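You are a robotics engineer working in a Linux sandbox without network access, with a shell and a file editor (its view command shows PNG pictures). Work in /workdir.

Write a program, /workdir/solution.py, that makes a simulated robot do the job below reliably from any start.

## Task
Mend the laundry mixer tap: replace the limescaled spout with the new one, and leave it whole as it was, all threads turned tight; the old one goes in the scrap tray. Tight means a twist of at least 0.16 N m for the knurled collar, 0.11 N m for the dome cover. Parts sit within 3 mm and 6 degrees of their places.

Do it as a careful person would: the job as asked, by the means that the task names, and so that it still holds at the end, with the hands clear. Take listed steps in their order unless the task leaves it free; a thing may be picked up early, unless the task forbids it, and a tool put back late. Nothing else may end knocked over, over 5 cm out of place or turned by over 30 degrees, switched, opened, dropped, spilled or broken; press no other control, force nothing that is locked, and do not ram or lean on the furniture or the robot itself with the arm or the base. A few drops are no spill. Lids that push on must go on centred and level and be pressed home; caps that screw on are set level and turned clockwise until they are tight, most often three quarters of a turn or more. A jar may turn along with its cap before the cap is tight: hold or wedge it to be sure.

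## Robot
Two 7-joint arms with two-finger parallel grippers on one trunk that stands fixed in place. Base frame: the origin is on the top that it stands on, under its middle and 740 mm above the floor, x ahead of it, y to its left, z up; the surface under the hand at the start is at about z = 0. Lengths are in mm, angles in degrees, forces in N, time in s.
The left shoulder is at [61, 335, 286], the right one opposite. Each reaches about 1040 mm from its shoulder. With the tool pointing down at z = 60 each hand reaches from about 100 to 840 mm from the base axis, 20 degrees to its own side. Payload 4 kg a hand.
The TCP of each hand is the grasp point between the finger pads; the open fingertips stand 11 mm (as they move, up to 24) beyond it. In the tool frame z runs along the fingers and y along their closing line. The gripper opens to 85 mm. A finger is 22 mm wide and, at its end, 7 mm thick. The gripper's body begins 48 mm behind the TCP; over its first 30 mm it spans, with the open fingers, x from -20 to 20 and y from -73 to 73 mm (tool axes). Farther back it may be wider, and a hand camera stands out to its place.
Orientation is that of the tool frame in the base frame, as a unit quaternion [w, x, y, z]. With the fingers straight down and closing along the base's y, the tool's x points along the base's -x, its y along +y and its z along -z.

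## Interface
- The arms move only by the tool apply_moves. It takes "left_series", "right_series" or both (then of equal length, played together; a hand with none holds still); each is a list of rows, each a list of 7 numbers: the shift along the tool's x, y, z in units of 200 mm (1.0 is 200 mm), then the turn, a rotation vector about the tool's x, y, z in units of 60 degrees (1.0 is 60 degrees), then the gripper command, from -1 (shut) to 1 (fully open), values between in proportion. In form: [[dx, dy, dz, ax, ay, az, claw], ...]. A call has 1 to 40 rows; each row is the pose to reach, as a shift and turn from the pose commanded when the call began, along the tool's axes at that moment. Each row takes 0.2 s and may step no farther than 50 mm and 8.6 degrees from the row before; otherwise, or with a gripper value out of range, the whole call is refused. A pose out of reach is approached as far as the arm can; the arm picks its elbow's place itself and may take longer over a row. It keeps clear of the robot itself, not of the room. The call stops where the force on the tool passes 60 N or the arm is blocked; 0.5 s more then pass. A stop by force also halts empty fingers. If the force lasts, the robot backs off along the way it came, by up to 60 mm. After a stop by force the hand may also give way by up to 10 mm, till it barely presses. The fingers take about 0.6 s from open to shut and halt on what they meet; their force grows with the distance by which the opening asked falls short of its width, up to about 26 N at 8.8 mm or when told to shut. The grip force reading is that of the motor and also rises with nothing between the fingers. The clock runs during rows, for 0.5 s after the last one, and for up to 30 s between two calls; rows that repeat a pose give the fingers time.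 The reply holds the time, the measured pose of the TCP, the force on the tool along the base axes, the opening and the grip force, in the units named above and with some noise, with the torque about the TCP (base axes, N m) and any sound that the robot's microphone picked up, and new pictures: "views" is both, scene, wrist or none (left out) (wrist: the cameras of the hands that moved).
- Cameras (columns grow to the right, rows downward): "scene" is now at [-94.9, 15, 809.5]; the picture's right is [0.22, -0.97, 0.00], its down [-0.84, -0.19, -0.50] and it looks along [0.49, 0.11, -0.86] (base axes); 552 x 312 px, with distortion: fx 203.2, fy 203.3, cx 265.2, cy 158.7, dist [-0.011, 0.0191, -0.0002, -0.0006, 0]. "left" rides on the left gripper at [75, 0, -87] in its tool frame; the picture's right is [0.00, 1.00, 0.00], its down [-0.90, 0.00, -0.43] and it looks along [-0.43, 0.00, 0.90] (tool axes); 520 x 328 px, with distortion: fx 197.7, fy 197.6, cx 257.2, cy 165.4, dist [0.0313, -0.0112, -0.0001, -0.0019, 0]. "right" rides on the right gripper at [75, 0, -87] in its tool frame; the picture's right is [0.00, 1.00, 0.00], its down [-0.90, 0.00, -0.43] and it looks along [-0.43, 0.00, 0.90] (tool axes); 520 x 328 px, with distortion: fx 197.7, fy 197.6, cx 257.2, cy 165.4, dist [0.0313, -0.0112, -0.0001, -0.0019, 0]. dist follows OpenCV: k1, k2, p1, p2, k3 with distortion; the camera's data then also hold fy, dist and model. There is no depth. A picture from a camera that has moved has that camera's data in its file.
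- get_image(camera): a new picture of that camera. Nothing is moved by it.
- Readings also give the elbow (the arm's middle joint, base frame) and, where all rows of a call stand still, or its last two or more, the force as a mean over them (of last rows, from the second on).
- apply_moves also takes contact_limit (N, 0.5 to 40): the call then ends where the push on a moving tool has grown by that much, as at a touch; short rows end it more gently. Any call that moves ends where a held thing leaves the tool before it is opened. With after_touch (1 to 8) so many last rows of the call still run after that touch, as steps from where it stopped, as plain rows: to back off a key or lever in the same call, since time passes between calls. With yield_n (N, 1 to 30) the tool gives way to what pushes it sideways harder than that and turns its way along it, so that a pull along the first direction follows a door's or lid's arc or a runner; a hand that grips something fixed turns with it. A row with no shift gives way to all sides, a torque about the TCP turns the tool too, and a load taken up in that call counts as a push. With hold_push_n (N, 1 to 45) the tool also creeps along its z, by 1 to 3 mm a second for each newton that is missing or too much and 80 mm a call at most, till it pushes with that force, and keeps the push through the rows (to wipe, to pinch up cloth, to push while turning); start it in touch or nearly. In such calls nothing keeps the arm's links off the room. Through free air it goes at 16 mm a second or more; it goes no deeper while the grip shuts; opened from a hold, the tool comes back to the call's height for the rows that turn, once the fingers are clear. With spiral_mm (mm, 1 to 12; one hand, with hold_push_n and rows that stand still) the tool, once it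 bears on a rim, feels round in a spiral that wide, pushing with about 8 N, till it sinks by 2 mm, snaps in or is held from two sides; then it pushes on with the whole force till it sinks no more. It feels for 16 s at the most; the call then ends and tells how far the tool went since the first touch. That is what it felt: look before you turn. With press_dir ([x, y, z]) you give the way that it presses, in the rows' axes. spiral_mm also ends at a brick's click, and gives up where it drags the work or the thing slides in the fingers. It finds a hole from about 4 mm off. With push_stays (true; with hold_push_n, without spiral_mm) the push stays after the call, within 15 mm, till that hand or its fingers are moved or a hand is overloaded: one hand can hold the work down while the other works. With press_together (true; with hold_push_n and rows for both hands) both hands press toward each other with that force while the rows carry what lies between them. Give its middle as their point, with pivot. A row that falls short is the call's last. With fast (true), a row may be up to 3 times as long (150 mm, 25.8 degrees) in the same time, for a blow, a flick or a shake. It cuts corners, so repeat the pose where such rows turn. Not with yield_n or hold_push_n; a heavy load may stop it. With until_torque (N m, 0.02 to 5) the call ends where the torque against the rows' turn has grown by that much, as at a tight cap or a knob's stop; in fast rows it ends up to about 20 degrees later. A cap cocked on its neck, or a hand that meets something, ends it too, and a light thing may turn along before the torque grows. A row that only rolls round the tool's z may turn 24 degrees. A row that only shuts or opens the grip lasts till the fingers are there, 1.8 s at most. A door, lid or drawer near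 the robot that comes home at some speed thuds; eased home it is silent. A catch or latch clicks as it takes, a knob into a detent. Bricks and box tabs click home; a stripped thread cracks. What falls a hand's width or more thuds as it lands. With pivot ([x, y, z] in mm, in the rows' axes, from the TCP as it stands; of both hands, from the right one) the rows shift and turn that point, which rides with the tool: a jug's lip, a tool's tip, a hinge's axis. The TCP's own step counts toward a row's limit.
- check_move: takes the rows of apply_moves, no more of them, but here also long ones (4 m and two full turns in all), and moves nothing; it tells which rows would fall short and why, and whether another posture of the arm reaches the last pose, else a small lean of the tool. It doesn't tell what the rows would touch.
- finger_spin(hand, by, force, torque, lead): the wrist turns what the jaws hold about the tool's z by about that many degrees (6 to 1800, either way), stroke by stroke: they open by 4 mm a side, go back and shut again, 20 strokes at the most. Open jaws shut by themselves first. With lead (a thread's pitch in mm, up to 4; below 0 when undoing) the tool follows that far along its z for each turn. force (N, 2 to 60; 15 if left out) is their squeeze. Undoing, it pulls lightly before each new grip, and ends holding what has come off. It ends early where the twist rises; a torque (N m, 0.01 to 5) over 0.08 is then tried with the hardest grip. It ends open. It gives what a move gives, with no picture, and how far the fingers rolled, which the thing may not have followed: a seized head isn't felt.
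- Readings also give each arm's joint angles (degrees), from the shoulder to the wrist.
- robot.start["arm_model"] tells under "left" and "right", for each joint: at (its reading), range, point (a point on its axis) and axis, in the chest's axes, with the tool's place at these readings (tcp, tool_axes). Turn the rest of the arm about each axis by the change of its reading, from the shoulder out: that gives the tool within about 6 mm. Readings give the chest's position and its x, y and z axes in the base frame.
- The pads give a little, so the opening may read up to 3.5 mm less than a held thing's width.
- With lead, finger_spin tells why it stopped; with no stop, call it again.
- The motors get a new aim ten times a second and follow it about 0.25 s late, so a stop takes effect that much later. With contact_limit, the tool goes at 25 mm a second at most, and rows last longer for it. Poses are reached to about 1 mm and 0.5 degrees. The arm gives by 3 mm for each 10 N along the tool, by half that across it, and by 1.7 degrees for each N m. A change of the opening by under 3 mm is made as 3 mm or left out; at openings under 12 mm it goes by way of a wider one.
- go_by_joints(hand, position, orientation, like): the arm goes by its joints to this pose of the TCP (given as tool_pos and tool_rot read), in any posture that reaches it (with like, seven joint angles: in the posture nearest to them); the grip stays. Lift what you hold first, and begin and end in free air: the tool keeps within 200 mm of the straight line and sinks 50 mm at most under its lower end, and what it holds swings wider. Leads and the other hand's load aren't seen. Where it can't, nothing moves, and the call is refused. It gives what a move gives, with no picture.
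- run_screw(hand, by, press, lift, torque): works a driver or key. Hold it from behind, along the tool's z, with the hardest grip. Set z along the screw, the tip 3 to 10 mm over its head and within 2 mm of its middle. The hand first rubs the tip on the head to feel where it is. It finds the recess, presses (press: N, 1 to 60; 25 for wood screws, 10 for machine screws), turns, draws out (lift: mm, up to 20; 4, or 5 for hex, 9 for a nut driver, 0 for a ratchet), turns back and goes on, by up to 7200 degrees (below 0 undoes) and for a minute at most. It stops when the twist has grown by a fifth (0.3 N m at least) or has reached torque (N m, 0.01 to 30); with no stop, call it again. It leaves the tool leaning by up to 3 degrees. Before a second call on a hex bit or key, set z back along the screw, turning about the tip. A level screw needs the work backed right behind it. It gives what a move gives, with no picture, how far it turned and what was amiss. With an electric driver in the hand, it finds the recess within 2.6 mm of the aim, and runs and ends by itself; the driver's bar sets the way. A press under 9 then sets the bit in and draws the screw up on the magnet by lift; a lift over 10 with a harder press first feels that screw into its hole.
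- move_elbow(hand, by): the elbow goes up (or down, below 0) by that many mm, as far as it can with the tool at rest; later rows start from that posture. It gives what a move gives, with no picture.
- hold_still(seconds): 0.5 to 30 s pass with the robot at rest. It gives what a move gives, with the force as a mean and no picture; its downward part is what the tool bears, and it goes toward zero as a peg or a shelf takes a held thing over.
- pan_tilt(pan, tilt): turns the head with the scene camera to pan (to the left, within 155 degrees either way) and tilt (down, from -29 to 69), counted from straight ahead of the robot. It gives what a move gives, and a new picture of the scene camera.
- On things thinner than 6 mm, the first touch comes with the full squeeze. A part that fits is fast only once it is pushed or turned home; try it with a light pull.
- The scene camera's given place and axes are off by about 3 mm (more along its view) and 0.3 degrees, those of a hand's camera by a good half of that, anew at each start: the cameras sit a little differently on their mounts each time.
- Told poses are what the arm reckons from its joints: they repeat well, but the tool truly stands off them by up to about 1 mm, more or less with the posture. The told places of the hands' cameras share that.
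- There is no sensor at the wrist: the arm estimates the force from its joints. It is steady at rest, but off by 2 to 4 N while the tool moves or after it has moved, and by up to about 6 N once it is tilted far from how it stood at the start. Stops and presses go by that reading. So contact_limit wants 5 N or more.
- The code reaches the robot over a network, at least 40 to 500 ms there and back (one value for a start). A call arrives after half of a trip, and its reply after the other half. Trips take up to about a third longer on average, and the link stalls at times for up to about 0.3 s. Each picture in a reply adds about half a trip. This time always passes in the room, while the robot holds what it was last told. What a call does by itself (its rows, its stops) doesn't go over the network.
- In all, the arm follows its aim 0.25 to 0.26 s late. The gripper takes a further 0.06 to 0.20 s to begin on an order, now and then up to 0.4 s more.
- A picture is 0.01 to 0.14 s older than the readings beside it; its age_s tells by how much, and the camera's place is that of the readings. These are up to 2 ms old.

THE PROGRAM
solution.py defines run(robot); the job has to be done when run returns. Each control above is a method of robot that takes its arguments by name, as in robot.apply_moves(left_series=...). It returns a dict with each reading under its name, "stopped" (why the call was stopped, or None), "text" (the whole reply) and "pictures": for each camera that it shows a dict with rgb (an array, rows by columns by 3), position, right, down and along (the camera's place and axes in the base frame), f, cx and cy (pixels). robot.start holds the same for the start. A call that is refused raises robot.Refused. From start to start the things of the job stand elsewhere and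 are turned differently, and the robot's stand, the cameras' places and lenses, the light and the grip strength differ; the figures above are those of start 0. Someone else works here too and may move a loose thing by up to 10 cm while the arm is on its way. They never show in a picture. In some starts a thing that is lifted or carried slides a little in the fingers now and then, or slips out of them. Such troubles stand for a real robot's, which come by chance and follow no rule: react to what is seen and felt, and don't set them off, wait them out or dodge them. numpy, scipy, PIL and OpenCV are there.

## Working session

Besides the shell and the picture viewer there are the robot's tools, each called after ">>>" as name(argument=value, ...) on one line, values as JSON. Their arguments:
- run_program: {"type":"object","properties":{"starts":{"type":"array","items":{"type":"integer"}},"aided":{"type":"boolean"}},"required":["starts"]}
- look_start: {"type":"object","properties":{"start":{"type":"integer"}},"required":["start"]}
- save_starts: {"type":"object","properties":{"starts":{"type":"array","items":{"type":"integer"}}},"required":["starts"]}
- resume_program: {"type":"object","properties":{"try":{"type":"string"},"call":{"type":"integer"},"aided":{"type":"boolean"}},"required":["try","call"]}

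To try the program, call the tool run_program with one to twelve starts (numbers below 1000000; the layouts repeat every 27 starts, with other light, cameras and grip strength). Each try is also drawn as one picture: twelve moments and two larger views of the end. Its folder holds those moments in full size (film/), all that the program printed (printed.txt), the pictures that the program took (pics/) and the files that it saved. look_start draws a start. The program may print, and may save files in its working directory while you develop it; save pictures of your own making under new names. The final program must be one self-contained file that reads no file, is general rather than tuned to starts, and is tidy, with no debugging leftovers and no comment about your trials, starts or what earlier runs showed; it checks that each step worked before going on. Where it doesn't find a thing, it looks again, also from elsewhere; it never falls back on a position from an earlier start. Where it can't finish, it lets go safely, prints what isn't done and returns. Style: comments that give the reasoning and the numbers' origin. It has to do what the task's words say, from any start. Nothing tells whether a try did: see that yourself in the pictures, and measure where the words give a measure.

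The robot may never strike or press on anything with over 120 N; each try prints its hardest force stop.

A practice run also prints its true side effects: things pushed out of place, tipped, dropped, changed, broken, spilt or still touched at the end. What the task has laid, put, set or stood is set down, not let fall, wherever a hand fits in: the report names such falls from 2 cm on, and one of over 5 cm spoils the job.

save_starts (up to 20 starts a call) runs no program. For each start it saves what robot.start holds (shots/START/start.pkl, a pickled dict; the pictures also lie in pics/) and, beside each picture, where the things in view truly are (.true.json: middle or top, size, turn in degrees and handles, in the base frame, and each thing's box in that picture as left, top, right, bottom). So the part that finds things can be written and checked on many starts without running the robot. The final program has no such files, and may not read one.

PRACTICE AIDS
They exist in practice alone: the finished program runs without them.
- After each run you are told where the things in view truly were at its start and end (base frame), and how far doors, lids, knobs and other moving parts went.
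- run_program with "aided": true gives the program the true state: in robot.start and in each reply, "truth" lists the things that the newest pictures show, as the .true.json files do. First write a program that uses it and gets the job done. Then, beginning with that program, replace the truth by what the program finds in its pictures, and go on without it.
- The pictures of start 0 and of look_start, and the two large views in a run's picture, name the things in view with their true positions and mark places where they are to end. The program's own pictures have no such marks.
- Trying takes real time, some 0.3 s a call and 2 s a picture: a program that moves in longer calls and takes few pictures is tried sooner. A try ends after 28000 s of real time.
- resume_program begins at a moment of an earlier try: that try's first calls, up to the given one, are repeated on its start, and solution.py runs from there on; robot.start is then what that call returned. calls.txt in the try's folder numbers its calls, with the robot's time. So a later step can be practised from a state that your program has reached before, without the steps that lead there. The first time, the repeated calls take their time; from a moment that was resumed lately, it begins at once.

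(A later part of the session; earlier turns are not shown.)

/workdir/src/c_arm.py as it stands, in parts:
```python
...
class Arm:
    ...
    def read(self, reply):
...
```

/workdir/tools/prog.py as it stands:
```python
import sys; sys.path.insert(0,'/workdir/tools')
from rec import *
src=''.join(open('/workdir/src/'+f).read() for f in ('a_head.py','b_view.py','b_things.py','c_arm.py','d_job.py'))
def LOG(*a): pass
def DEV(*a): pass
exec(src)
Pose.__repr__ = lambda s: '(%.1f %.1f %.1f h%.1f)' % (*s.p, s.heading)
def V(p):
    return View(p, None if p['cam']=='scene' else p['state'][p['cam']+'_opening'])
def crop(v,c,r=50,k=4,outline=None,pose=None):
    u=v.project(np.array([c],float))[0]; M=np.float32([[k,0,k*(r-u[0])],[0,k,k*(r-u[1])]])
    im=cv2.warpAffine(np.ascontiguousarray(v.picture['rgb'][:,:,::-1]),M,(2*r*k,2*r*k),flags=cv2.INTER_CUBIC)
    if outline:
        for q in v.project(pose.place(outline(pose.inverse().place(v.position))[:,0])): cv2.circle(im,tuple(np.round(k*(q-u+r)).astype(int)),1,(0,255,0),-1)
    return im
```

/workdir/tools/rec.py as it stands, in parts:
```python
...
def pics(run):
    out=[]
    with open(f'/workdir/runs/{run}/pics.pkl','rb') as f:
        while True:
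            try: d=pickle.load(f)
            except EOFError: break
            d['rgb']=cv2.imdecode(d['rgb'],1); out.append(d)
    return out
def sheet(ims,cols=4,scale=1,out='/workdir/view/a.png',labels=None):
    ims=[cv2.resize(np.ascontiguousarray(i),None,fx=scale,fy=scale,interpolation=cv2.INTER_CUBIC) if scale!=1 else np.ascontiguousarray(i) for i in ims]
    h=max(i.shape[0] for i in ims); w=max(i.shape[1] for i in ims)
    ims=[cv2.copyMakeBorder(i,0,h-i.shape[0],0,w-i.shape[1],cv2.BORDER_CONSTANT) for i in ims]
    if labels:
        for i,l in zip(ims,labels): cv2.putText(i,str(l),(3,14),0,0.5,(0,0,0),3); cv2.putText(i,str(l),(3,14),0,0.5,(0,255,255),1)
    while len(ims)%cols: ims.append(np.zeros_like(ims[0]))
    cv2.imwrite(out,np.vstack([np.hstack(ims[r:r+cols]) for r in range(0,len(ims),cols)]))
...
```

>>> run_program(starts=[14,19,22,13,16,20], aided=true)

```text
start 14: the program ran to its end; ended at 840 s after 328 calls; force stops 0; side effects: none; picture: runs/035_start14/film.png
truly, at the start (base frame, mm): new spout middle [320.0, -278.0, 59.0], turned -59.0 degrees; glide ring middle [369.0, 0.0, 134.0], turned -90.0 degrees; knurled collar middle [370.0, 0.0, 145.0], turned -90.0 degrees; dome cover middle [370.0, 0.0, 160.0], turned -90.0 degrees; tap handle middle [332.0, 0.0, 190.0], turned -90.0 degrees; limescaled spout middle [291.0, 0.0, 117.0], turned -90.0 degrees; mixer scrap top [296.0, 319.0, 4.0], turned -72.0 degrees; spout stand middle [329.0, -273.0, 24.0], turned -59.0 degrees; leaflet middle [641.0, -210.0, 133.0], turned -81.0 degrees; scrap tray middle [296.0, 319.0, 14.0], turned -72.0 degrees
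truly, at the end (base frame, mm): new spout middle [521.0, 126.0, 27.0], turned -120.0 degrees; glide ring middle [369.0, 0.0, 134.0], turned -90.0 degrees; knurled collar middle [370.0, 0.0, 145.0], turned -90.0 degrees; dome cover middle [370.0, 0.0, 160.0], turned -90.0 degrees; tap handle middle [332.0, 0.0, 190.0], turned -90.0 degrees; limescaled spout middle [291.0, 0.0, 117.0], turned -90.0 degrees; mixer scrap top [271.0, 355.0, 4.0], turned -62.0 degrees; scrap tray middle [271.0, 355.0, 14.0], turned -62.0 degrees; spout stand middle [322.0, -282.0, 24.0], turned -60.0 degrees
new spout: it slipped out of the fingers
new spout: it slipped out of the fingers
new spout: it slipped out of the fingers

start 19: the program ran to its end; ended at 1794 s after 730 calls; force stops 0; side effects: none; picture: runs/035_start19/film.png
truly, at the start (base frame, mm): new spout middle [344.0, -291.0, 59.0], turned -89.0 degrees; glide ring middle [369.0, -100.0, 134.0], turned -90.0 degrees; knurled collar middle [370.0, -100.0, 145.0], turned -90.0 degrees; dome cover middle [370.0, -100.0, 160.0], turned -90.0 degrees; tap handle middle [332.0, -100.0, 190.0], turned -90.0 degrees; limescaled spout middle [291.0, -100.0, 117.0], turned -90.0 degrees; mixer scrap top [264.0, 123.0, 4.0], turned -77.0 degrees; spout stand middle [355.0, -290.0, 24.0], turned -89.0 degrees; scrap tray middle [264.0, 123.0, 14.0], turned -77.0 degrees
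truly, at the end (base frame, mm): new spout middle [332.0, -226.0, 26.0], turned 110.0 degrees; glide ring middle [369.0, -100.0, 134.0], turned -90.0 degrees; knurled collar middle [370.0, -100.0, 145.0], turned -90.0 degrees; dome cover middle [370.0, -100.0, 160.0], turned -90.0 degrees; tap handle middle [332.0, -100.0, 190.0], turned -90.0 degrees; limescaled spout middle [291.0, -100.0, 117.0], turned -90.0 degrees; mixer scrap top [264.0, 123.0, 4.0], turned -77.0 degrees; spout stand middle [346.0, -292.0, 24.0], turned -92.0 degrees
new spout: it slipped out of the fingers
new spout: the fingers did not find it
new spout: it slipped out of the fingers
new spout: it slipped out of the fingers
new spout: it slipped out of the fingers
new spout: the fingers did not find it
new spout: the fingers did not find it
new spout: the fingers did not find it
new spout: the fingers did not find it
new spout: the fingers did not find it

start 22: the program ran to its end; ended at 1456 s after 602 calls; force stops 0; side effects: none; picture: runs/035_start22/film.png
truly, at the start (base frame, mm): new spout middle [406.0, -376.0, 59.0], turned -83.0 degrees; glide ring middle [369.0, -100.0, 134.0], turned -90.0 degrees; knurled collar middle [370.0, -100.0, 145.0], turned -90.0 degrees; dome cover middle [370.0, -100.0, 160.0], turned -90.0 degrees; tap handle middle [332.0, -100.0, 190.0], turned -90.0 degrees; limescaled spout middle [291.0, -100.0, 117.0], turned -90.0 degrees; mixer scrap top [241.0, 127.0, 4.0], turned -104.0 degrees
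truly, at the end (base frame, mm): new spout middle [121.0, -170.0, 19.0], turned 21.0 degrees; glide ring middle [370.0, -101.0, 135.0], turned -88.0 degrees; knurled collar middle [370.0, -100.0, 145.0], turned -90.0 degrees; dome cover middle [370.0, -100.0, 160.0], turned -90.0 degrees; tap handle middle [332.0, -98.0, 190.0], turned -94.0 degrees; limescaled spout middle [292.0, -103.0, 117.0], turned -88.0 degrees; mixer scrap top [241.0, 127.0, 4.0], turned -104.0 degrees; spout stand middle [417.0, -375.0, 24.0], turned -83.0 degrees
new spout: it slipped out of the fingers
new spout: it slipped out of the fingers
new spout: the fingers did not find it
new spout: the fingers did not find it
new spout: the fingers did not find it
new spout: the fingers did not find it
new spout: the fingers did not find it
new spout: it does not come free

start 13: the program ran to its end; ended at 1004 s after 378 calls; force stops 0; side effects: none; picture: runs/035_start13/film.png
truly, at the start (base frame, mm): new spout middle [273.0, -266.0, 59.0], turned -61.0 degrees; glide ring middle [369.0, 0.0, 134.0], turned -90.0 degrees; knurled collar middle [370.0, 0.0, 145.0], turned -90.0 degrees; dome cover middle [370.0, 0.0, 160.0], turned -90.0 degrees; tap handle middle [332.0, 0.0, 190.0], turned -90.0 degrees; limescaled spout middle [291.0, 0.0, 117.0], turned -90.0 degrees; mixer scrap top [318.0, 281.0, 4.0], turned -97.0 degrees
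truly, at the end (base frame, mm): new spout middle [400.0, -360.0, 27.0], turned -90.0 degrees; glide ring middle [369.0, 0.0, 134.0], turned -90.0 degrees; knurled collar middle [370.0, 0.0, 145.0], turned -90.0 degrees; dome cover middle [370.0, 0.0, 160.0], turned -90.0 degrees; tap handle middle [332.0, 0.0, 190.0], turned -90.0 degrees; limescaled spout middle [291.0, 0.0, 117.0], turned -90.0 degrees; mixer scrap top [318.0, 281.0, 4.0], turned -97.0 degrees; scrap tray middle [318.0, 281.0, 14.0], turned -97.0 degrees; spout stand middle [282.0, -261.0, 24.0], turned -61.0 degrees
new spout: it slipped out of the fingers
new spout: it slipped out of the fingers
new spout: it slipped out of the fingers
new spout: it slipped out of the fingers

start 16: the program ran to its end; ended at 839 s after 340 calls; force stops 0; side effects: none; picture: runs/035_start16/film.png
truly, at the start (base frame, mm): new spout middle [298.0, -248.0, 59.0], turned -110.0 degrees; glide ring middle [419.0, -50.0, 134.0], turned -90.0 degrees; knurled collar middle [420.0, -50.0, 145.0], turned -90.0 degrees; dome cover middle [420.0, -50.0, 160.0], turned -90.0 degrees; tap handle middle [382.0, -50.0, 190.0], turned -90.0 degrees; limescaled spout middle [341.0, -50.0, 117.0], turned -90.0 degrees; mixer scrap top [328.0, 240.0, 4.0], turned -96.0 degrees; scrap tray middle [328.0, 240.0, 14.0], turned -96.0 degrees
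truly, at the end (base frame, mm): new spout middle [580.0, 76.0, 27.0], turned -120.0 degrees; glide ring middle [419.0, -50.0, 134.0], turned -90.0 degrees; knurled collar middle [420.0, -50.0, 145.0], turned -90.0 degrees; dome cover middle [420.0, -50.0, 160.0], turned -90.0 degrees; tap handle middle [382.0, -50.0, 190.0], turned -90.0 degrees; limescaled spout middle [341.0, -50.0, 117.0], turned -90.0 degrees; mixer scrap top [328.0, 240.0, 4.0], turned -96.0 degrees; spout stand middle [306.0, -256.0, 24.0], turned -111.0 degrees
new spout: it slipped out of the fingers
new spout: it slipped out of the fingers
new spout: it slipped out of the fingers
new spout: it slipped out of the fingers
new spout: it slipped out of the fingers

start 20: the program ran to its end; ended at 544 s after 241 calls; force stops 0; side effects: none; picture: runs/035_start20/film.png
truly, at the start (base frame, mm): new spout middle [336.0, -310.0, 59.0], turned -71.0 degrees; glide ring middle [319.0, -50.0, 134.0], turned -90.0 degrees; knurled collar middle [320.0, -50.0, 145.0], turned -90.0 degrees; dome cover middle [320.0, -50.0, 160.0], turned -90.0 degrees; tap handle middle [282.0, -50.0, 190.0], turned -90.0 degrees; limescaled spout middle [241.0, -50.0, 117.0], turned -90.0 degrees; mixer scrap top [339.0, 237.0, 4.0], turned -72.0 degrees; scrap tray middle [339.0, 237.0, 14.0], turned -72.0 degrees; spout stand middle [346.0, -306.0, 24.0], turned -71.0 degrees
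truly, at the end (base frame, mm): new spout middle [495.0, -29.0, 27.0], turned -30.0 degrees; glide ring middle [319.0, -50.0, 134.0], turned -90.0 degrees; knurled collar middle [320.0, -50.0, 145.0], turned -90.0 degrees; dome cover middle [320.0, -50.0, 160.0], turned -90.0 degrees; tap handle middle [282.0, -50.0, 190.0], turned -90.0 degrees; limescaled spout middle [241.0, -50.0, 117.0], turned -90.0 degrees; mixer scrap top [339.0, 237.0, 4.0], turned -72.0 degrees; spout stand middle [349.0, -322.0, 24.0], turned -79.0 degrees
new spout: it slipped out of the fingers
new spout: it slipped out of the fingers
new spout: it slipped out of the fingers
```

```bash
cd /workdir; for s in 19 22 14; do echo "== $s"; tools/rv 035_start$s 150 | grep -v "SIGHT new spout 170" | head -64; done
```

```text
== 19
DROP forced [ 323. -167.  260.]
>>> new spout Lost('it slipped out of the fingers')
SIGHT new spout 50 0.52 (338 -326 44 h99) t86 | 0.46 (324 -327 54 h118) t172 | 0.43 (329 -328 23 h101) t90 | 0.43 (337 -328 43 h98) t87
FOUND new spout (338 -326 44 h99) tilt 86 None
TRUE new spout [282.0, -258.0, 31.0] tilt 84 ERR [5 1 6. ] 2
PINCH left -4 (287 -269 51 h-80) [0. 0. 0.]
>>> new spout Trouble('the fingers did not find it')
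SIGHT new spout 50 0.44 (301 -341 4 h107) t12 | 0.40 (338 -327 45 h104) t86 | 0.36 (337 -328 42 h99) t87 | 0.36 (323 -329 54 h118) t172
FOUND new spout (301 -341 4 h107) tilt 12 (0 0 4 h0)
TRUE new spout [282.0, -258.0, 31.0] tilt 84 ERR [-6 -3 -4.2] -72
PINCH right -35 (260 -213 46 h-72) [ 0. 12.  0.]
>>> new spout Lost('it slipped out of the fingers')
SIGHT new spout 50 0.66 (338 -271 68 h136) t176 | 0.51 (350 -275 18 h136) t15 | 0.49 (345 -280 4 h133) t12 | 0.48 (339 -271 69 h137) t167
FOUND new spout (338 -271 68 h136) tilt 176 None
TRUE new spout [283.0, -214.0, 34.0] tilt 179 ERR [ 0 -1.  -2.6] -3
PINCH left -32 (251 -182 28 h-43) [0. 0. 0.]
LAID new spout 0 (625 -24 0 h150)
SIGHT new spout 50 0.78 (630 -27 54 h147) t172 | 0.52 (641 -32 4 h151) t12 | 0.49 (646 -15 23 h130) t90 | 0.40 (630 -47 23 h166) t90
FOUND new spout (630 -27 54 h147) tilt 172 (0 0 54 h0)
TRUE new spout [561.0, 14.0, 25.0] tilt 172 ERR [-0  2  2. ] 0
PINCH left 1 (530 35 28 h-32) [0. 0. 0.]
LAID new spout -2 (483 103 0 h-60)
SIGHT new spout 50 0.53 (483 103 4 h-59) t12 | 0.48 (483 102 4 h-55) t12 | 0.48 (488 95 54 h-55) t172 | 0.35 (464 88 23 h-68) t90
FOUND new spout (483 103 4 h-59) tilt 12 (0 0 4 h0)
TRUE new spout [526.0, 32.0, 27.0] tilt 12 ERR [ 0 -1.  -0.2] 0
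DROP forced [459.   0. 260.]
>>> new spout Lost('it slipped out of the fingers')
SIGHT new spout 50 0.71 (482 92 4 h-93) t12 | 0.49 (483 82 54 h-90) t172 | 0.43 (460 100 23 h-103) t90 | 0.41 (460 99 30 h-110) t102
FOUND new spout (482 92 4 h-93) tilt 12 (0 0 4 h0)
TRUE new spout [477.0, 9.0, 27.0] tilt 12 ERR [-0 -0 -0.2] 0
PINCH right -5 (478 39 42 h86) [0. 0. 0.]
LAID new spout 0 (464 -400 0 h180)
SIGHT new spout 50 0.58 (465 -402 4 h178) t12 | 0.57 (455 -401 54 h-175) t172 | 0.50 (465 -400 4 h-174) t12 | 0.36 (470 -431 23 h-163) t90
FOUND new spout (465 -402 4 h178) tilt 12 (0 0 4 h0)
TRUE new spout [381.0, -401.0, 27.0] tilt 12 ERR [-0  0 -0.2] 0
DROP forced [ 335. -205.  260.]
>>> new spout Lost('it slipped out of the fingers')
SIGHT new spout 50 0.58 (408 -262 48 h-177) t110 | 0.49 (420 -241 4 h171) t12 | 0.47 (409 -243 54 h165) t172 | 0.44 (407 -278 23 h176) t90
FOUND new spout (408 -262 48 h-177) tilt 110 None
TRUE new spout [332.0, -226.0, 26.0] tilt 109 ERR [-0 -3.  -1.5] 1
PINCH right -67 (287 -215 25 h2) [0. 0. 0.]
>>> new spout Trouble('the fingers did not find it')
SIGHT new spout 50 0.51 (418 -242 4 h173) t12 | 0.38 (413 -236 53 h169) t157 | 0.35 (421 -223 23 h161) t90 | 0.33 (420 -204 21 h164) t80
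FOUND new spout (418 -242 4 h173) tilt 12 (0 0 4 h0)
TRUE new spout [332.0, -226.0, 26.0] tilt 109 ERR [ 2 -6  0.8] -97
PINCH left -110 (307 -229 45 h-7) [0. 0. 0.]
>>> new spout Trouble('the fingers did not find it')
SIGHT new spout 50 0.38 (421 -214 45 h157) t100 | 0.37 (420 -243 4 h173) t12 | 0.37 (407 -240 54 h-179) t172 | 0.35 (426 -205 47 h161) t96
SIGHT new spout 50 0.48 (431 -263 23 h-162) t90 | 0.48 (432 -225 23 h148) t90 | 0.43 (426 -200 48 h161) t94 | 0.43 (425 -200 53 h160) t101
SIGHT new spout 50 0.34 (517 -138 77 h-90) t18 | 0.30 (570 -114 23 h-74) t90 | 0.28 (496 -97 96 h-88) t93 | 0.27 (495 -129 82 h88) t91
FOUND new spout (431 -263 23 h-162) tilt 90 (0 0 23 h0)
TRUE new spout [332.0, -226.0, 26.0] tilt 109 ERR [ 13 -23  -9.1] -19
PINCH left -75 (288 -244 25 h17) [0. 0. 0.]
>>> new spout Trouble('the fingers did not find it')
SIGHT new spout 50 0.43 (420 -208 33 h160) t80 | 0.38 (418 -243 4 h172) t12 | 0.37 (424 -200 42 h164) t89 | 0.35 (426 -202 46 h157) t90
SIGHT new spout 50 0.37 (435 -208 51 h158) t91 | 0.34 (440 -208 32 h156) t98 | 0.34 (432 -201 65 h156) t105 | 0.33 (448 -234 28 h149) t95
FOUND new spout (420 -208 33 h160) tilt 80 None
TRUE new spout [332.0, -226.0, 26.0] tilt 109 ERR [ 4  7 27.9] -29
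PINCH right -58 (347 -224 64 h-20) [0. 0. 0.]
>>> new spout Trouble('the fingers did not find it')
SIGHT new spout 50 0.50 (408 -262 50 h-177) t112 | 0.43 (409 -267 23 h-179) t90 | 0.36 (400 -292 23 h168) t90 | 0.36 (419 -242 4 h172) t12
SIGHT new spout 50 0.37 (417 -280 23 h176) t90 | 0.35 (407 -261 53 h-176) t103 | 0.35 (399 -280 23 h172) t90 | 0.35 (412 -204 23 h156) t90
SIGHT new spout 50 0.48 (388 -55 151 h-173) t6 | 0.45 (389 -101 150 h-168) t20 | 0.43 (369 -123 125 h179) t7 | 0.42 (367 -99 77 h-179) t2
FOUND new spout (408 -262 50 h-177) tilt 112 None
== 22
DROP forced [ 348. -204.  260.]
>>> new spout Lost('it slipped out of the fingers')
SIGHT new spout 50 0.73 (450 -292 4 h168) t12 | 0.61 (440 -292 54 h161) t172 | 0.39 (460 -263 23 h152) t90 | 0.38 (446 -257 23 h154) t90
FOUND new spout (450 -292 4 h168) tilt 12 (0 0 4 h0)
TRUE new spout [367.0, -276.0, 27.0] tilt 12 ERR [ 1.   1 -0.2] 0
DROP forced [ 331. -162.  262.]
>>> new spout Lost('it slipped out of the fingers')
SIGHT new spout 50 0.46 (367 -99 78 h-179) t1 | 0.46 (386 -65 134 h-178) t6 | 0.46 (383 -141 138 h177) t7 | 0.43 (372 -102 20 h167) t0
SIGHT new spout 50 0.35 (191 -196 23 h-164) t90 | 0.34 (199 -170 54 h-177) t172 | 0.33 (197 -141 23 h170) t90 | 0.32 (219 -145 23 h167) t90
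FOUND new spout (367 -99 78 h-179) tilt 1 None
TRUE new spout [121.0, -170.0, 19.0] tilt 90 ERR [169  69 100.4] -89
PINCH left -243 (300 -100 133 h-179) [  0. -12.   0.]
>>> new spout Trouble('the fingers did not find it')
SIGHT new spout 50 0.55 (369 -102 77 h-179) t1 | 0.36 (386 -138 140 h176) t11 | 0.35 (400 -144 139 h166) t22 | 0.35 (351 -74 137 h-170) t20
FOUND new spout (369 -102 77 h-179) tilt 1 None
TRUE new spout [121.0, -170.0, 19.0] tilt 90 ERR [171  67  98.7] -89
PINCH right -248 (286 -102 137 h-179) [0. 0. 0.]
>>> new spout Trouble('the fingers did not find it')
SIGHT new spout 50 0.41 (184 -130 23 h175) t90 | 0.39 (182 -155 54 h-175) t172 | 0.38 (220 -143 23 h167) t90 | 0.34 (234 -151 23 h162) t90
SIGHT new spout 50 0.48 (383 -141 140 h176) t7 | 0.44 (383 -65 133 h-179) t5 | 0.44 (381 -83 123 h178) t8 | 0.42 (367 -96 78 h-179) t3
SIGHT new spout 50 0.35 (199 -165 54 h-174) t172 | 0.34 (202 -192 23 h-161) t90 | 0.33 (219 -144 23 h168) t90 | 0.33 (212 -165 4 h-178) t12
SIGHT new spout 50 0.35 (194 -188 23 h-159) t90 | 0.33 (208 -179 23 h-154) t90 | 0.32 (195 -141 23 h170) t90 | 0.32 (200 -169 54 h-178) t172
FOUND new spout (383 -141 140 h176) tilt 7 None
TRUE new spout [121.0, -170.0, 19.0] tilt 90 ERR [180  33 150.4] -83
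PINCH right -96 (311 -136 185 h-3) [-0. 12.  0.]
>>> new spout Trouble('the fingers did not find it')
SIGHT new spout 50 0.33 (279 -12 21 h-13) t86 | 0.28 (332 -10 23 h96) t90 | 0.28 (288 -51 99 h15) t93 | 0.27 (313 -10 50 h1) t169
SIGHT new spout 50 0.36 (201 -180 23 h-154) t90 | 0.32 (219 -125 23 h176) t90 | 0.32 (220 -145 23 h167) t90 | 0.31 (223 -169 23 h-151) t90
SIGHT new spout 50 0.43 (392 -59 141 h-175) t10 | 0.40 (372 -77 124 h177) t8 | 0.37 (402 -50 153 h-168) t21 | 0.36 (339 -57 156 h178) t6
FOUND new spout (392 -59 141 h-175) tilt 10 None
TRUE new spout [121.0, -170.0, 19.0] tilt 90 ERR [187 105 148. ] -80
PINCH left -98 (321 -63 183 h4) [0. 0. 0.]
>>> new spout Trouble('the fingers did not find it')
SIGHT new spout 50 0.35 (191 -137 23 h172) t90 | 0.35 (196 -184 23 h-157) t90 | 0.32 (202 -195 23 h-163) t90 | 0.30 (219 -146 23 h167) t90
SIGHT new spout 50 0.36 (409 -69 124 h-166) t23 | 0.33 (326 -108 125 h-179) t6 | 0.33 (334 -133 152 h168) t12 | 0.33 (378 -75 126 h-176) t9
FOUND new spout (409 -69 124 h-166) tilt 23 None
TRUE new spout [121.0, -170.0, 19.0] tilt 90 ERR [203  80 111.1] -67
PINCH left -318 (277 -100 140 h-166) [0. 0. 0.]
>>> new spout Trouble('the fingers did not find it')
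SIGHT new spout 50 0.40 (279 -13 23 h-17) t90 | 0.32 (353 -64 125 h-167) t12 | 0.31 (272 -10 21 h-18) t92 | 0.28 (290 -3 78 h-20) t91
SIGHT new spout 50 0.43 (367 -98 75 h-180) t5 | 0.35 (347 -145 155 h-177) t12 | 0.35 (356 -144 153 h170) t19 | 0.35 (354 -144 137 h164) t20
SIGHT new spout 50 0.37 (190 -186 23 h-158) t90 | 0.34 (207 -179 23 h-153) t90 | 0.33 (190 -169 54 h-177) t172 | 0.32 (219 -145 23 h167) t90
FOUND new spout (367 -98 75 h-180) tilt 5 None
TRUE new spout [121.0, -170.0, 19.0] tilt 90 ERR [170  68  98.4] -85
PINCH right -281 (244 -102 148 h0) [-0. 12. -0.]
>>> new spout Trouble('it does not come free')
SIGHT new spout 50 0.31 (295 -23 47 h-17) t93 | 0.30 (288 -52 100 h14) t93 | 0.28 (330 -9 23 h94) t90 | 0.27 (362 -21 48 h53) t89
SIGHT new spout 50 0.39 (191 -184 23 h-156) t90 | 0.38 (198 -142 23 h170) t90 | 0.34 (220 -146 23 h167) t90 | 0.32 (208 -179 23 h-154) t90
TRUE new spout [121.0, -170.0, 19.0] tilt 90 ERR [-43. 170.  20.] -90
END t 1455 cpu 286
== 14
DROP forced [ 316. -103.  260.]
>>> new spout Lost('it slipped out of the fingers')
SIGHT new spout 50 0.49 (387 -129 4 h-153) t12 | 0.48 (380 -133 54 h-158) t172 | 0.42 (403 -157 23 h-138) t90 | 0.39 (379 -131 3 h-149) t3
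FOUND new spout (387 -129 4 h-153) tilt 12 (0 0 4 h0)
TRUE new spout [310.0, -167.0, 27.0] tilt 12 ERR [ 2  0 -0.2] 0
DROP forced [ 316. -110.  261.]
>>> new spout Lost('it slipped out of the fingers')
SIGHT new spout 50 0.72 (433 -121 23 h-179) t90 | 0.48 (435 -136 23 h176) t90 | 0.48 (419 -123 23 h-178) t90 | 0.47 (448 -120 23 h177) t90
FOUND new spout (433 -121 23 h-179) tilt 90 (0 0 23 h0)
TRUE new spout [356.0, -161.0, 19.0] tilt 90 ERR [ 0  0 -2.1] 0
PINCH left 0 (322 -177 26 h0) [0. 0. 0.]
LAID new spout -13 (404 226 0 h-150)
SIGHT new spout 50 0.65 (401 231 4 h-150) t12 | 0.59 (401 231 4 h-147) t12 | 0.53 (393 226 54 h-152) t172 | 0.43 (393 254 23 h-167) t90
FOUND new spout (401 231 4 h-150) tilt 12 (0 0 4 h0)
TRUE new spout [328.0, 186.0, 27.0] tilt 12 ERR [ 0  3 -0.2] 0
DROP forced [323. 102. 259.]
>>> new spout Lost('it slipped out of the fingers')
SIGHT new spout 50 0.68 (418 191 23 h-142) t90 | 0.43 (396 233 23 h-173) t90 | 0.42 (433 201 23 h-140) t90 | 0.37 (406 183 23 h-144) t90
FOUND new spout (418 191 23 h-142) tilt 90 (0 0 23 h0)
TRUE new spout [332.0, 177.0, 19.0] tilt 90 ERR [ 1 -0 -2.1] 0
PINCH right -1 (296 168 26 h37) [0. 0. 0.]
LAID new spout -13 (594 83 0 h150)
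SIGHT new spout 50 0.69 (595 83 4 h149) t12 | 0.56 (585 88 54 h144) t172 | 0.37 (613 102 23 h130) t90 | 0.35 (589 62 23 h160) t90
FOUND new spout (595 83 4 h149) tilt 12 (0 0 4 h0)
TRUE new spout [521.0, 125.0, 27.0] tilt 12 ERR [ 1  0 -0.2] 0
LAID new spout 0 (594 83 0 h150)
TRUE new spout [521.0, 126.0, 27.0] tilt 12 ERR [ 0 -0 -0.1] 0
END t 839 cpu 99
```

```bash
cd /workdir && grep -n "PINCH" runs/035_start19/log.txt | head -20; for k in 1 6; do n=$(grep -n "PINCH" runs/035_start19/log.txt | sed -n ${k}p | cut -d: -f1); sed -n "$n,$((n+16))p" runs/035_start19/log.txt | cut -c1-200; echo; done; cat > /tmp/d9.py <<'EOF'
exec(open('/workdir/tools/prog.py').read())
import re
ps={p['n']:p for p in pics('035_start19')}
L=open('/workdir/runs/035_start19/log.txt').read().split('\n')
idx=[i for i,l in enumerate(L) if l.startswith('PINCH')]
ims=[]
for k,c in ((0,(282,-258,31)),(5,(332,-226,26))):
    ns=[int(l.split()[0][1:]) for l in L[:idx[k]] if ' pic ' in l and 'close_looks' in l][-4:]
    ims+=[crop(V(ps[n]),c,110,2) for n in ns]
sheet(ims,4)
EOF
python /tmp/d9.py
```

```text
86:PINCH left -4.0 (287.8 -269.7 51.4 h-80.3) [0. 0. 0.]
173:PINCH right -35.0 (260.6 -213.2 46.0 h-72.5) [ 0. 12.  0.]
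233:PINCH left -32.0 (251.9 -182.6 28.6 h-43.9) [0. 0. 0.]
281:PINCH left 1.0 (530.5 35.9 28.6 h-32.1) [0. 0. 0.]
408:PINCH right -5.0 (478.8 39.0 42.9 h86.6) [0. 0. 0.]
510:PINCH right -67.0 (287.1 -215.5 25.4 h2.5) [0. 0. 0.]
555:PINCH left -110.0 (307.3 -229.2 45.4 h-7.0) [0. 0. 0.]
650:PINCH left -75.0 (288.2 -244.9 25.0 h17.2) [0. 0. 0.]
728:PINCH right -58.0 (347.9 -224.7 64.5 h-20.0) [0. 0. 0.]
828:PINCH right -128.0 (287.4 -216.3 25.1 h2.8) [0. 0. 0.]
PINCH left -4.0 (287.8 -269.7 51.4 h-80.3) [0. 0. 0.]
#69 t161 r call<move<rise<travel p 266.7 -256.4 330.3 h 161.7 tl -0.0 -0.1 F -0.6 1.1 1.2 Mz -0.05 w 84.8 g 0 J -23 -14 -31 112 -7 80 156
#70 t166 r call<move<go<travel p 293.3 -404.1 402.6 h 13.2 tl -0.1 0.1 F 0.9 0.9 -1.0 Mz -0.06 w 84.8 g 0 J -65 -11 -36 96 -6 93 43
#71 t168 r call<move<go<travel p 299.7 -439.4 420.5 h -23.9 tl -0.1 -0.3 F 1.8 1.5 -1.7 Mz 0.03 w 84.8 g 0 J -74 -8 -40 91 -5 95 10
#72 t169 l call<jaws<pinch<recover p 300.0 440.3 419.1 h 23.7 tl 0.3 -0.3 F -0.5 -0.1 -2.3 Mz 0.21 w 43.5 g 0 J -8 -7 14 93 2 94 -1
#73 t175 l call<move<go<travel p 282.6 -256.2 299.9 h -80.3 tl 0.0 -0.0 F -0.2 1.3 -0.3 Mz 0.13 w 43.5 g 0 J 61 51 -32 32 25 100 2
#74 t178 l call<move<go<pinch p 287.8 -269.9 111.6 h -80.2 tl 0.0 -0.0 F -0.9 0.9 -0.9 Mz 0.16 w 43.5 g 0 J 58 58 -30 54 26 73 -2
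#75 t180 l call<move<lower<pinch p 287.9 -269.5 76.0 h -80.3 tl 0.0 -0.0 F 0.5 0.5 -0.1 Mz 0.11 w 43.5 g 0 J 58 61 -29 56 27 69 -3
#76 t182 l call<move<lower<pinch p 288.2 -270.2 68.9 h -80.3 tl -0.2 -0.0 F 0.1 0.8 1.2 Mz 0.16 w 43.5 g 0 J 58 61 -29 56 27 68 -3 stopped in row 7 (left hand): the force on the tool changed by as muc
#77 t183 l call<move<lower<pinch p 288.3 -270.4 68.9 h -80.3 tl -0.1 -0.1 F -0.3 0.1 1.4 Mz 0.15 w 43.5 g 0 J 58 61 -28 56 27 68 -3 stopped in row 4 (left hand): the force on the tool changed by as mu
#78 t184 l call<move<pinch<recover p 287.8 -270.1 72.7 h -80.3 tl -0.1 -0.1 F 0.5 -1.0 -0.7 Mz -0.03 w 43.5 g 0 J 58 61 -28 56 26 69 -3
PRINT new spout: the fingers did not find it
TROUBLE new spout Trouble('the fingers did not find it')
#79 t185 l call<jaws<let_go<insist p 287.9 -270.0 72.6 h -80.3 tl -0.1 -0.1 F 0.5 -0.6 -0.6 Mz -0.03 w 65.5 g 0 J 58 61 -28 56 26 69 -3
#80 t187 l call<move<rise<let_go p 287.9 -269.8 120.3 h -80.3 tl -0.1 -0.1 F 0.0 -0.1 -0.1 Mz -0.06 w 65.5 g 0 J 58 58 -29 53 25 74 -2
#81 t190 l call<move<rise<let_go p 283.1 -256.5 299.7 h -80.2 tl -0.1 -0.1 F -1.1 -0.5 -0.5 Mz 0.04 w 65.5 g 0 J 62 51 -29 32 22 100 3
#82 t190 l call<move<rise<travel p 277.4 -241.5 330.1 h -80.2 tl -0.1 -0.1 F -0.1 0.3 -0.5 Mz 0.08 w 65.5 g 0 J 62 48 -29 32 22 102 3

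PINCH right -67.0 (287.1 -215.5 25.4 h2.5) [0. 0. 0.]
#439 t1053 r call<jaws<pinch<recover p 279.7 -144.8 249.9 h 123.7 tl -0.2 -0.1 F -0.1 1.9 0.1 Mz 0.06 w 42.8 g 0 J 0 3 -41 115 2 62 81
#440 t1055 r call<move<rise<travel p 280.3 -145.2 300.2 h 123.6 tl -0.1 -0.1 F 1.7 0.8 -0.2 Mz -0.13 w 42.8 g 0 J -1 -1 -40 108 -0 72 85
#441 t1060 r call<move<go<travel p 287.3 -215.9 299.8 h 2.5 tl -0.2 0.2 F 0.5 1.4 0.3 Mz -0.09 w 42.8 g 0 J -16 -7 -37 113 -4 73 -16
#442 t1068 r call<move<lower<pinch p 286.5 -215.5 100.8 h 2.6 tl -0.2 0.3 F -0.2 1.5 -1.7 Mz -0.01 w 42.8 g 0 J -1 19 -34 137 21 29 -47
#443 t1070 r call<move<lower<pinch p 286.3 -215.9 72.1 h 2.8 tl -0.2 0.3 F -0.7 1.7 0.3 Mz -0.06 w 42.8 g 0 J 5 24 -26 139 28 22 -53 stopped in row 8 (right hand): the force on the tool changed by as 
#444 t1072 r call<move<lower<pinch p 286.2 -214.9 72.1 h 2.8 tl -0.2 0.3 F -0.3 1.4 1.9 Mz -0.04 w 42.8 g 1 J 5 24 -26 139 28 22 -53 stopped in row 3 (right hand): the force on the tool changed by as 
#445 t1073 r call<move<lower<pinch p 286.2 -215.0 72.1 h 2.6 tl -0.2 0.3 F -0.2 1.6 1.7 Mz -0.16 w 42.8 g 0 J 5 24 -26 139 28 22 -53 stopped in row 3 (right hand): the force on the tool changed by as 
#446 t1074 r call<move<pinch<recover p 287.2 -215.6 75.4 h 2.6 tl -0.2 0.2 F 0.1 1.7 -0.5 Mz -0.19 w 42.8 g 0 J 4 23 -27 139 27 23 -52
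PRINT new spout: the fingers did not find it
TROUBLE new spout Trouble('the fingers did not find it')
#447 t1075 r call<jaws<let_go<insist p 286.4 -215.7 75.3 h 2.6 tl -0.2 0.2 F 0.6 1.7 -0.4 Mz -0.18 w 64.8 g 0 J 5 23 -27 139 27 23 -52
#448 t1078 r call<move<rise<let_go p 287.2 -215.9 299.4 h 2.6 tl -0.1 0.2 F 0.4 1.4 -0.7 Mz -0.10 w 64.8 g 0 J -16 -7 -37 113 -4 73 -16
#449 t1079 r call<jaws<look_with<surround p 286.9 -215.7 299.6 h 2.6 tl -0.2 0.2 F 0.5 1.6 -1.0 Mz -0.15 w 85.2 g 0 J -16 -7 -37 113 -4 73 -16
#450 t1083 r call<move<go<travel p 398.4 -295.1 299.4 h -108.1 tl -0.3 0.2 F 0.5 2.6 -0.1 Mz 0.01 w 85.2 g 0 J -20 7 -28 101 3 73 -118
#451 pic right look<circle<surround<seek
#452 t1088 r call<move<go<travel p 443.7 -254.3 299.2 h 12.2 tl -0.1 -0.2 F 1.2 2.6 -0.3 Mz -0.04 w 85.2 g 0 J -27 19 -52 93 16 76 -15
```

View /workdir/view/a.png

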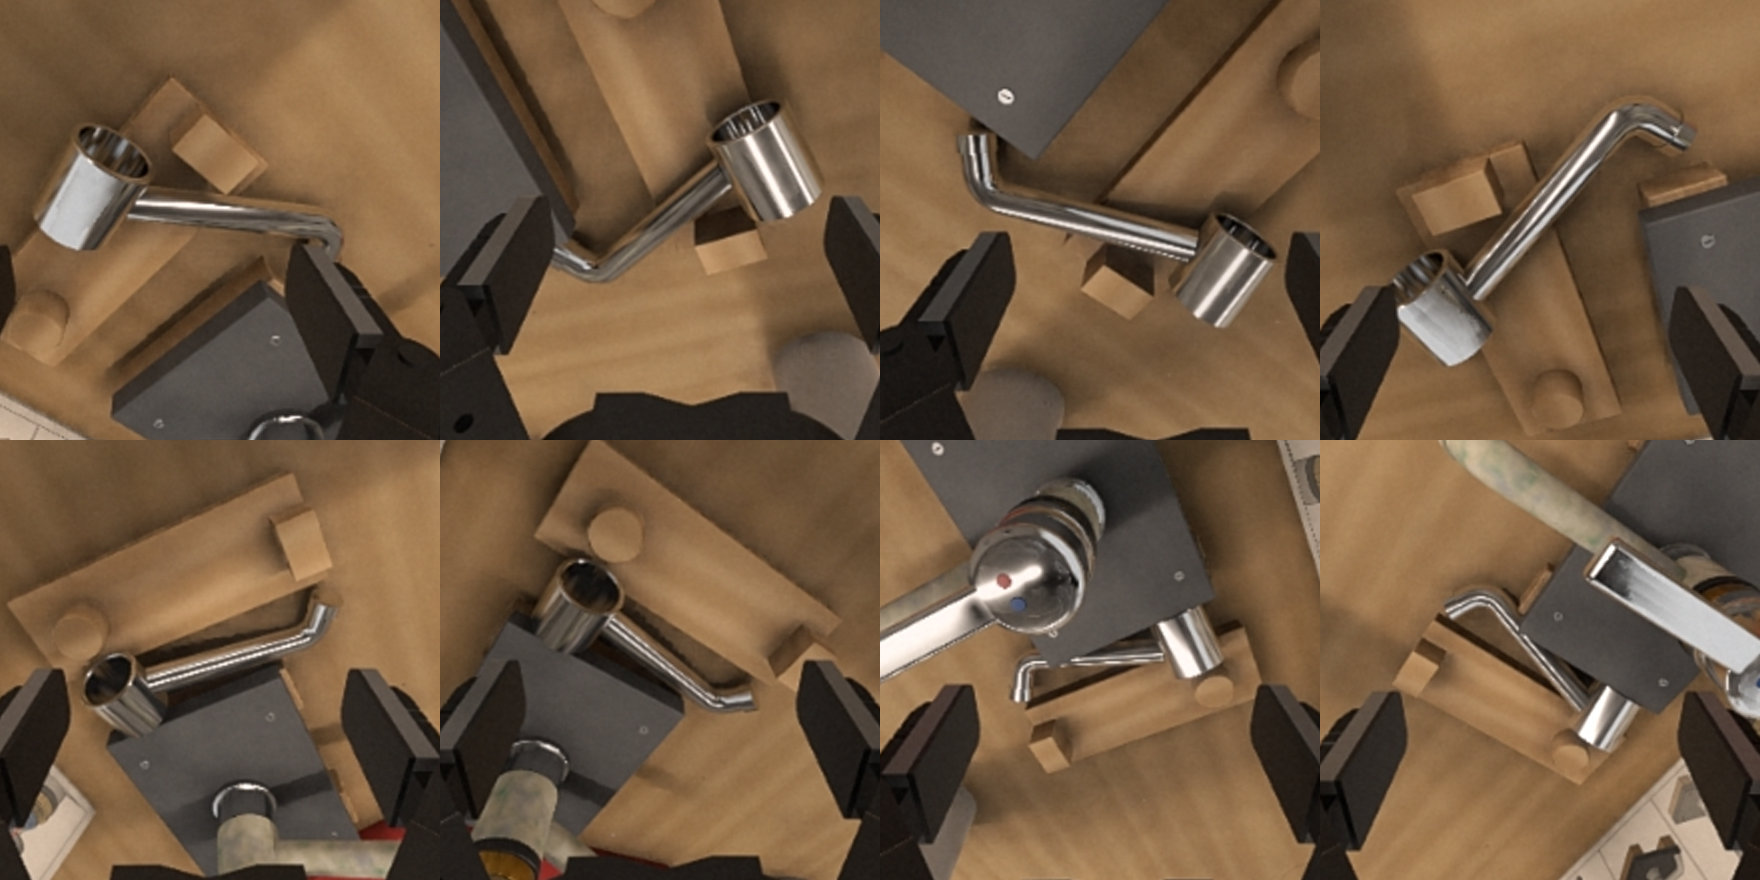

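```bash
cd /workdir; wc -l src/*.py
```

```text
   161 src/a_head.py
   257 src/b_things.py
   212 src/b_view.py
   216 src/c_arm.py
   773 src/d_job.py
    19 src/x_check.py
    34 src/x_cycle.py
    31 src/x_dev.py
    29 src/x_drop.py
    43 src/x_drops.py
   142 src/x_stubjob.py
    21 src/x_torque.py
    60 src/x_truth.py
    35 src/z_rec.py
  2033 total
```

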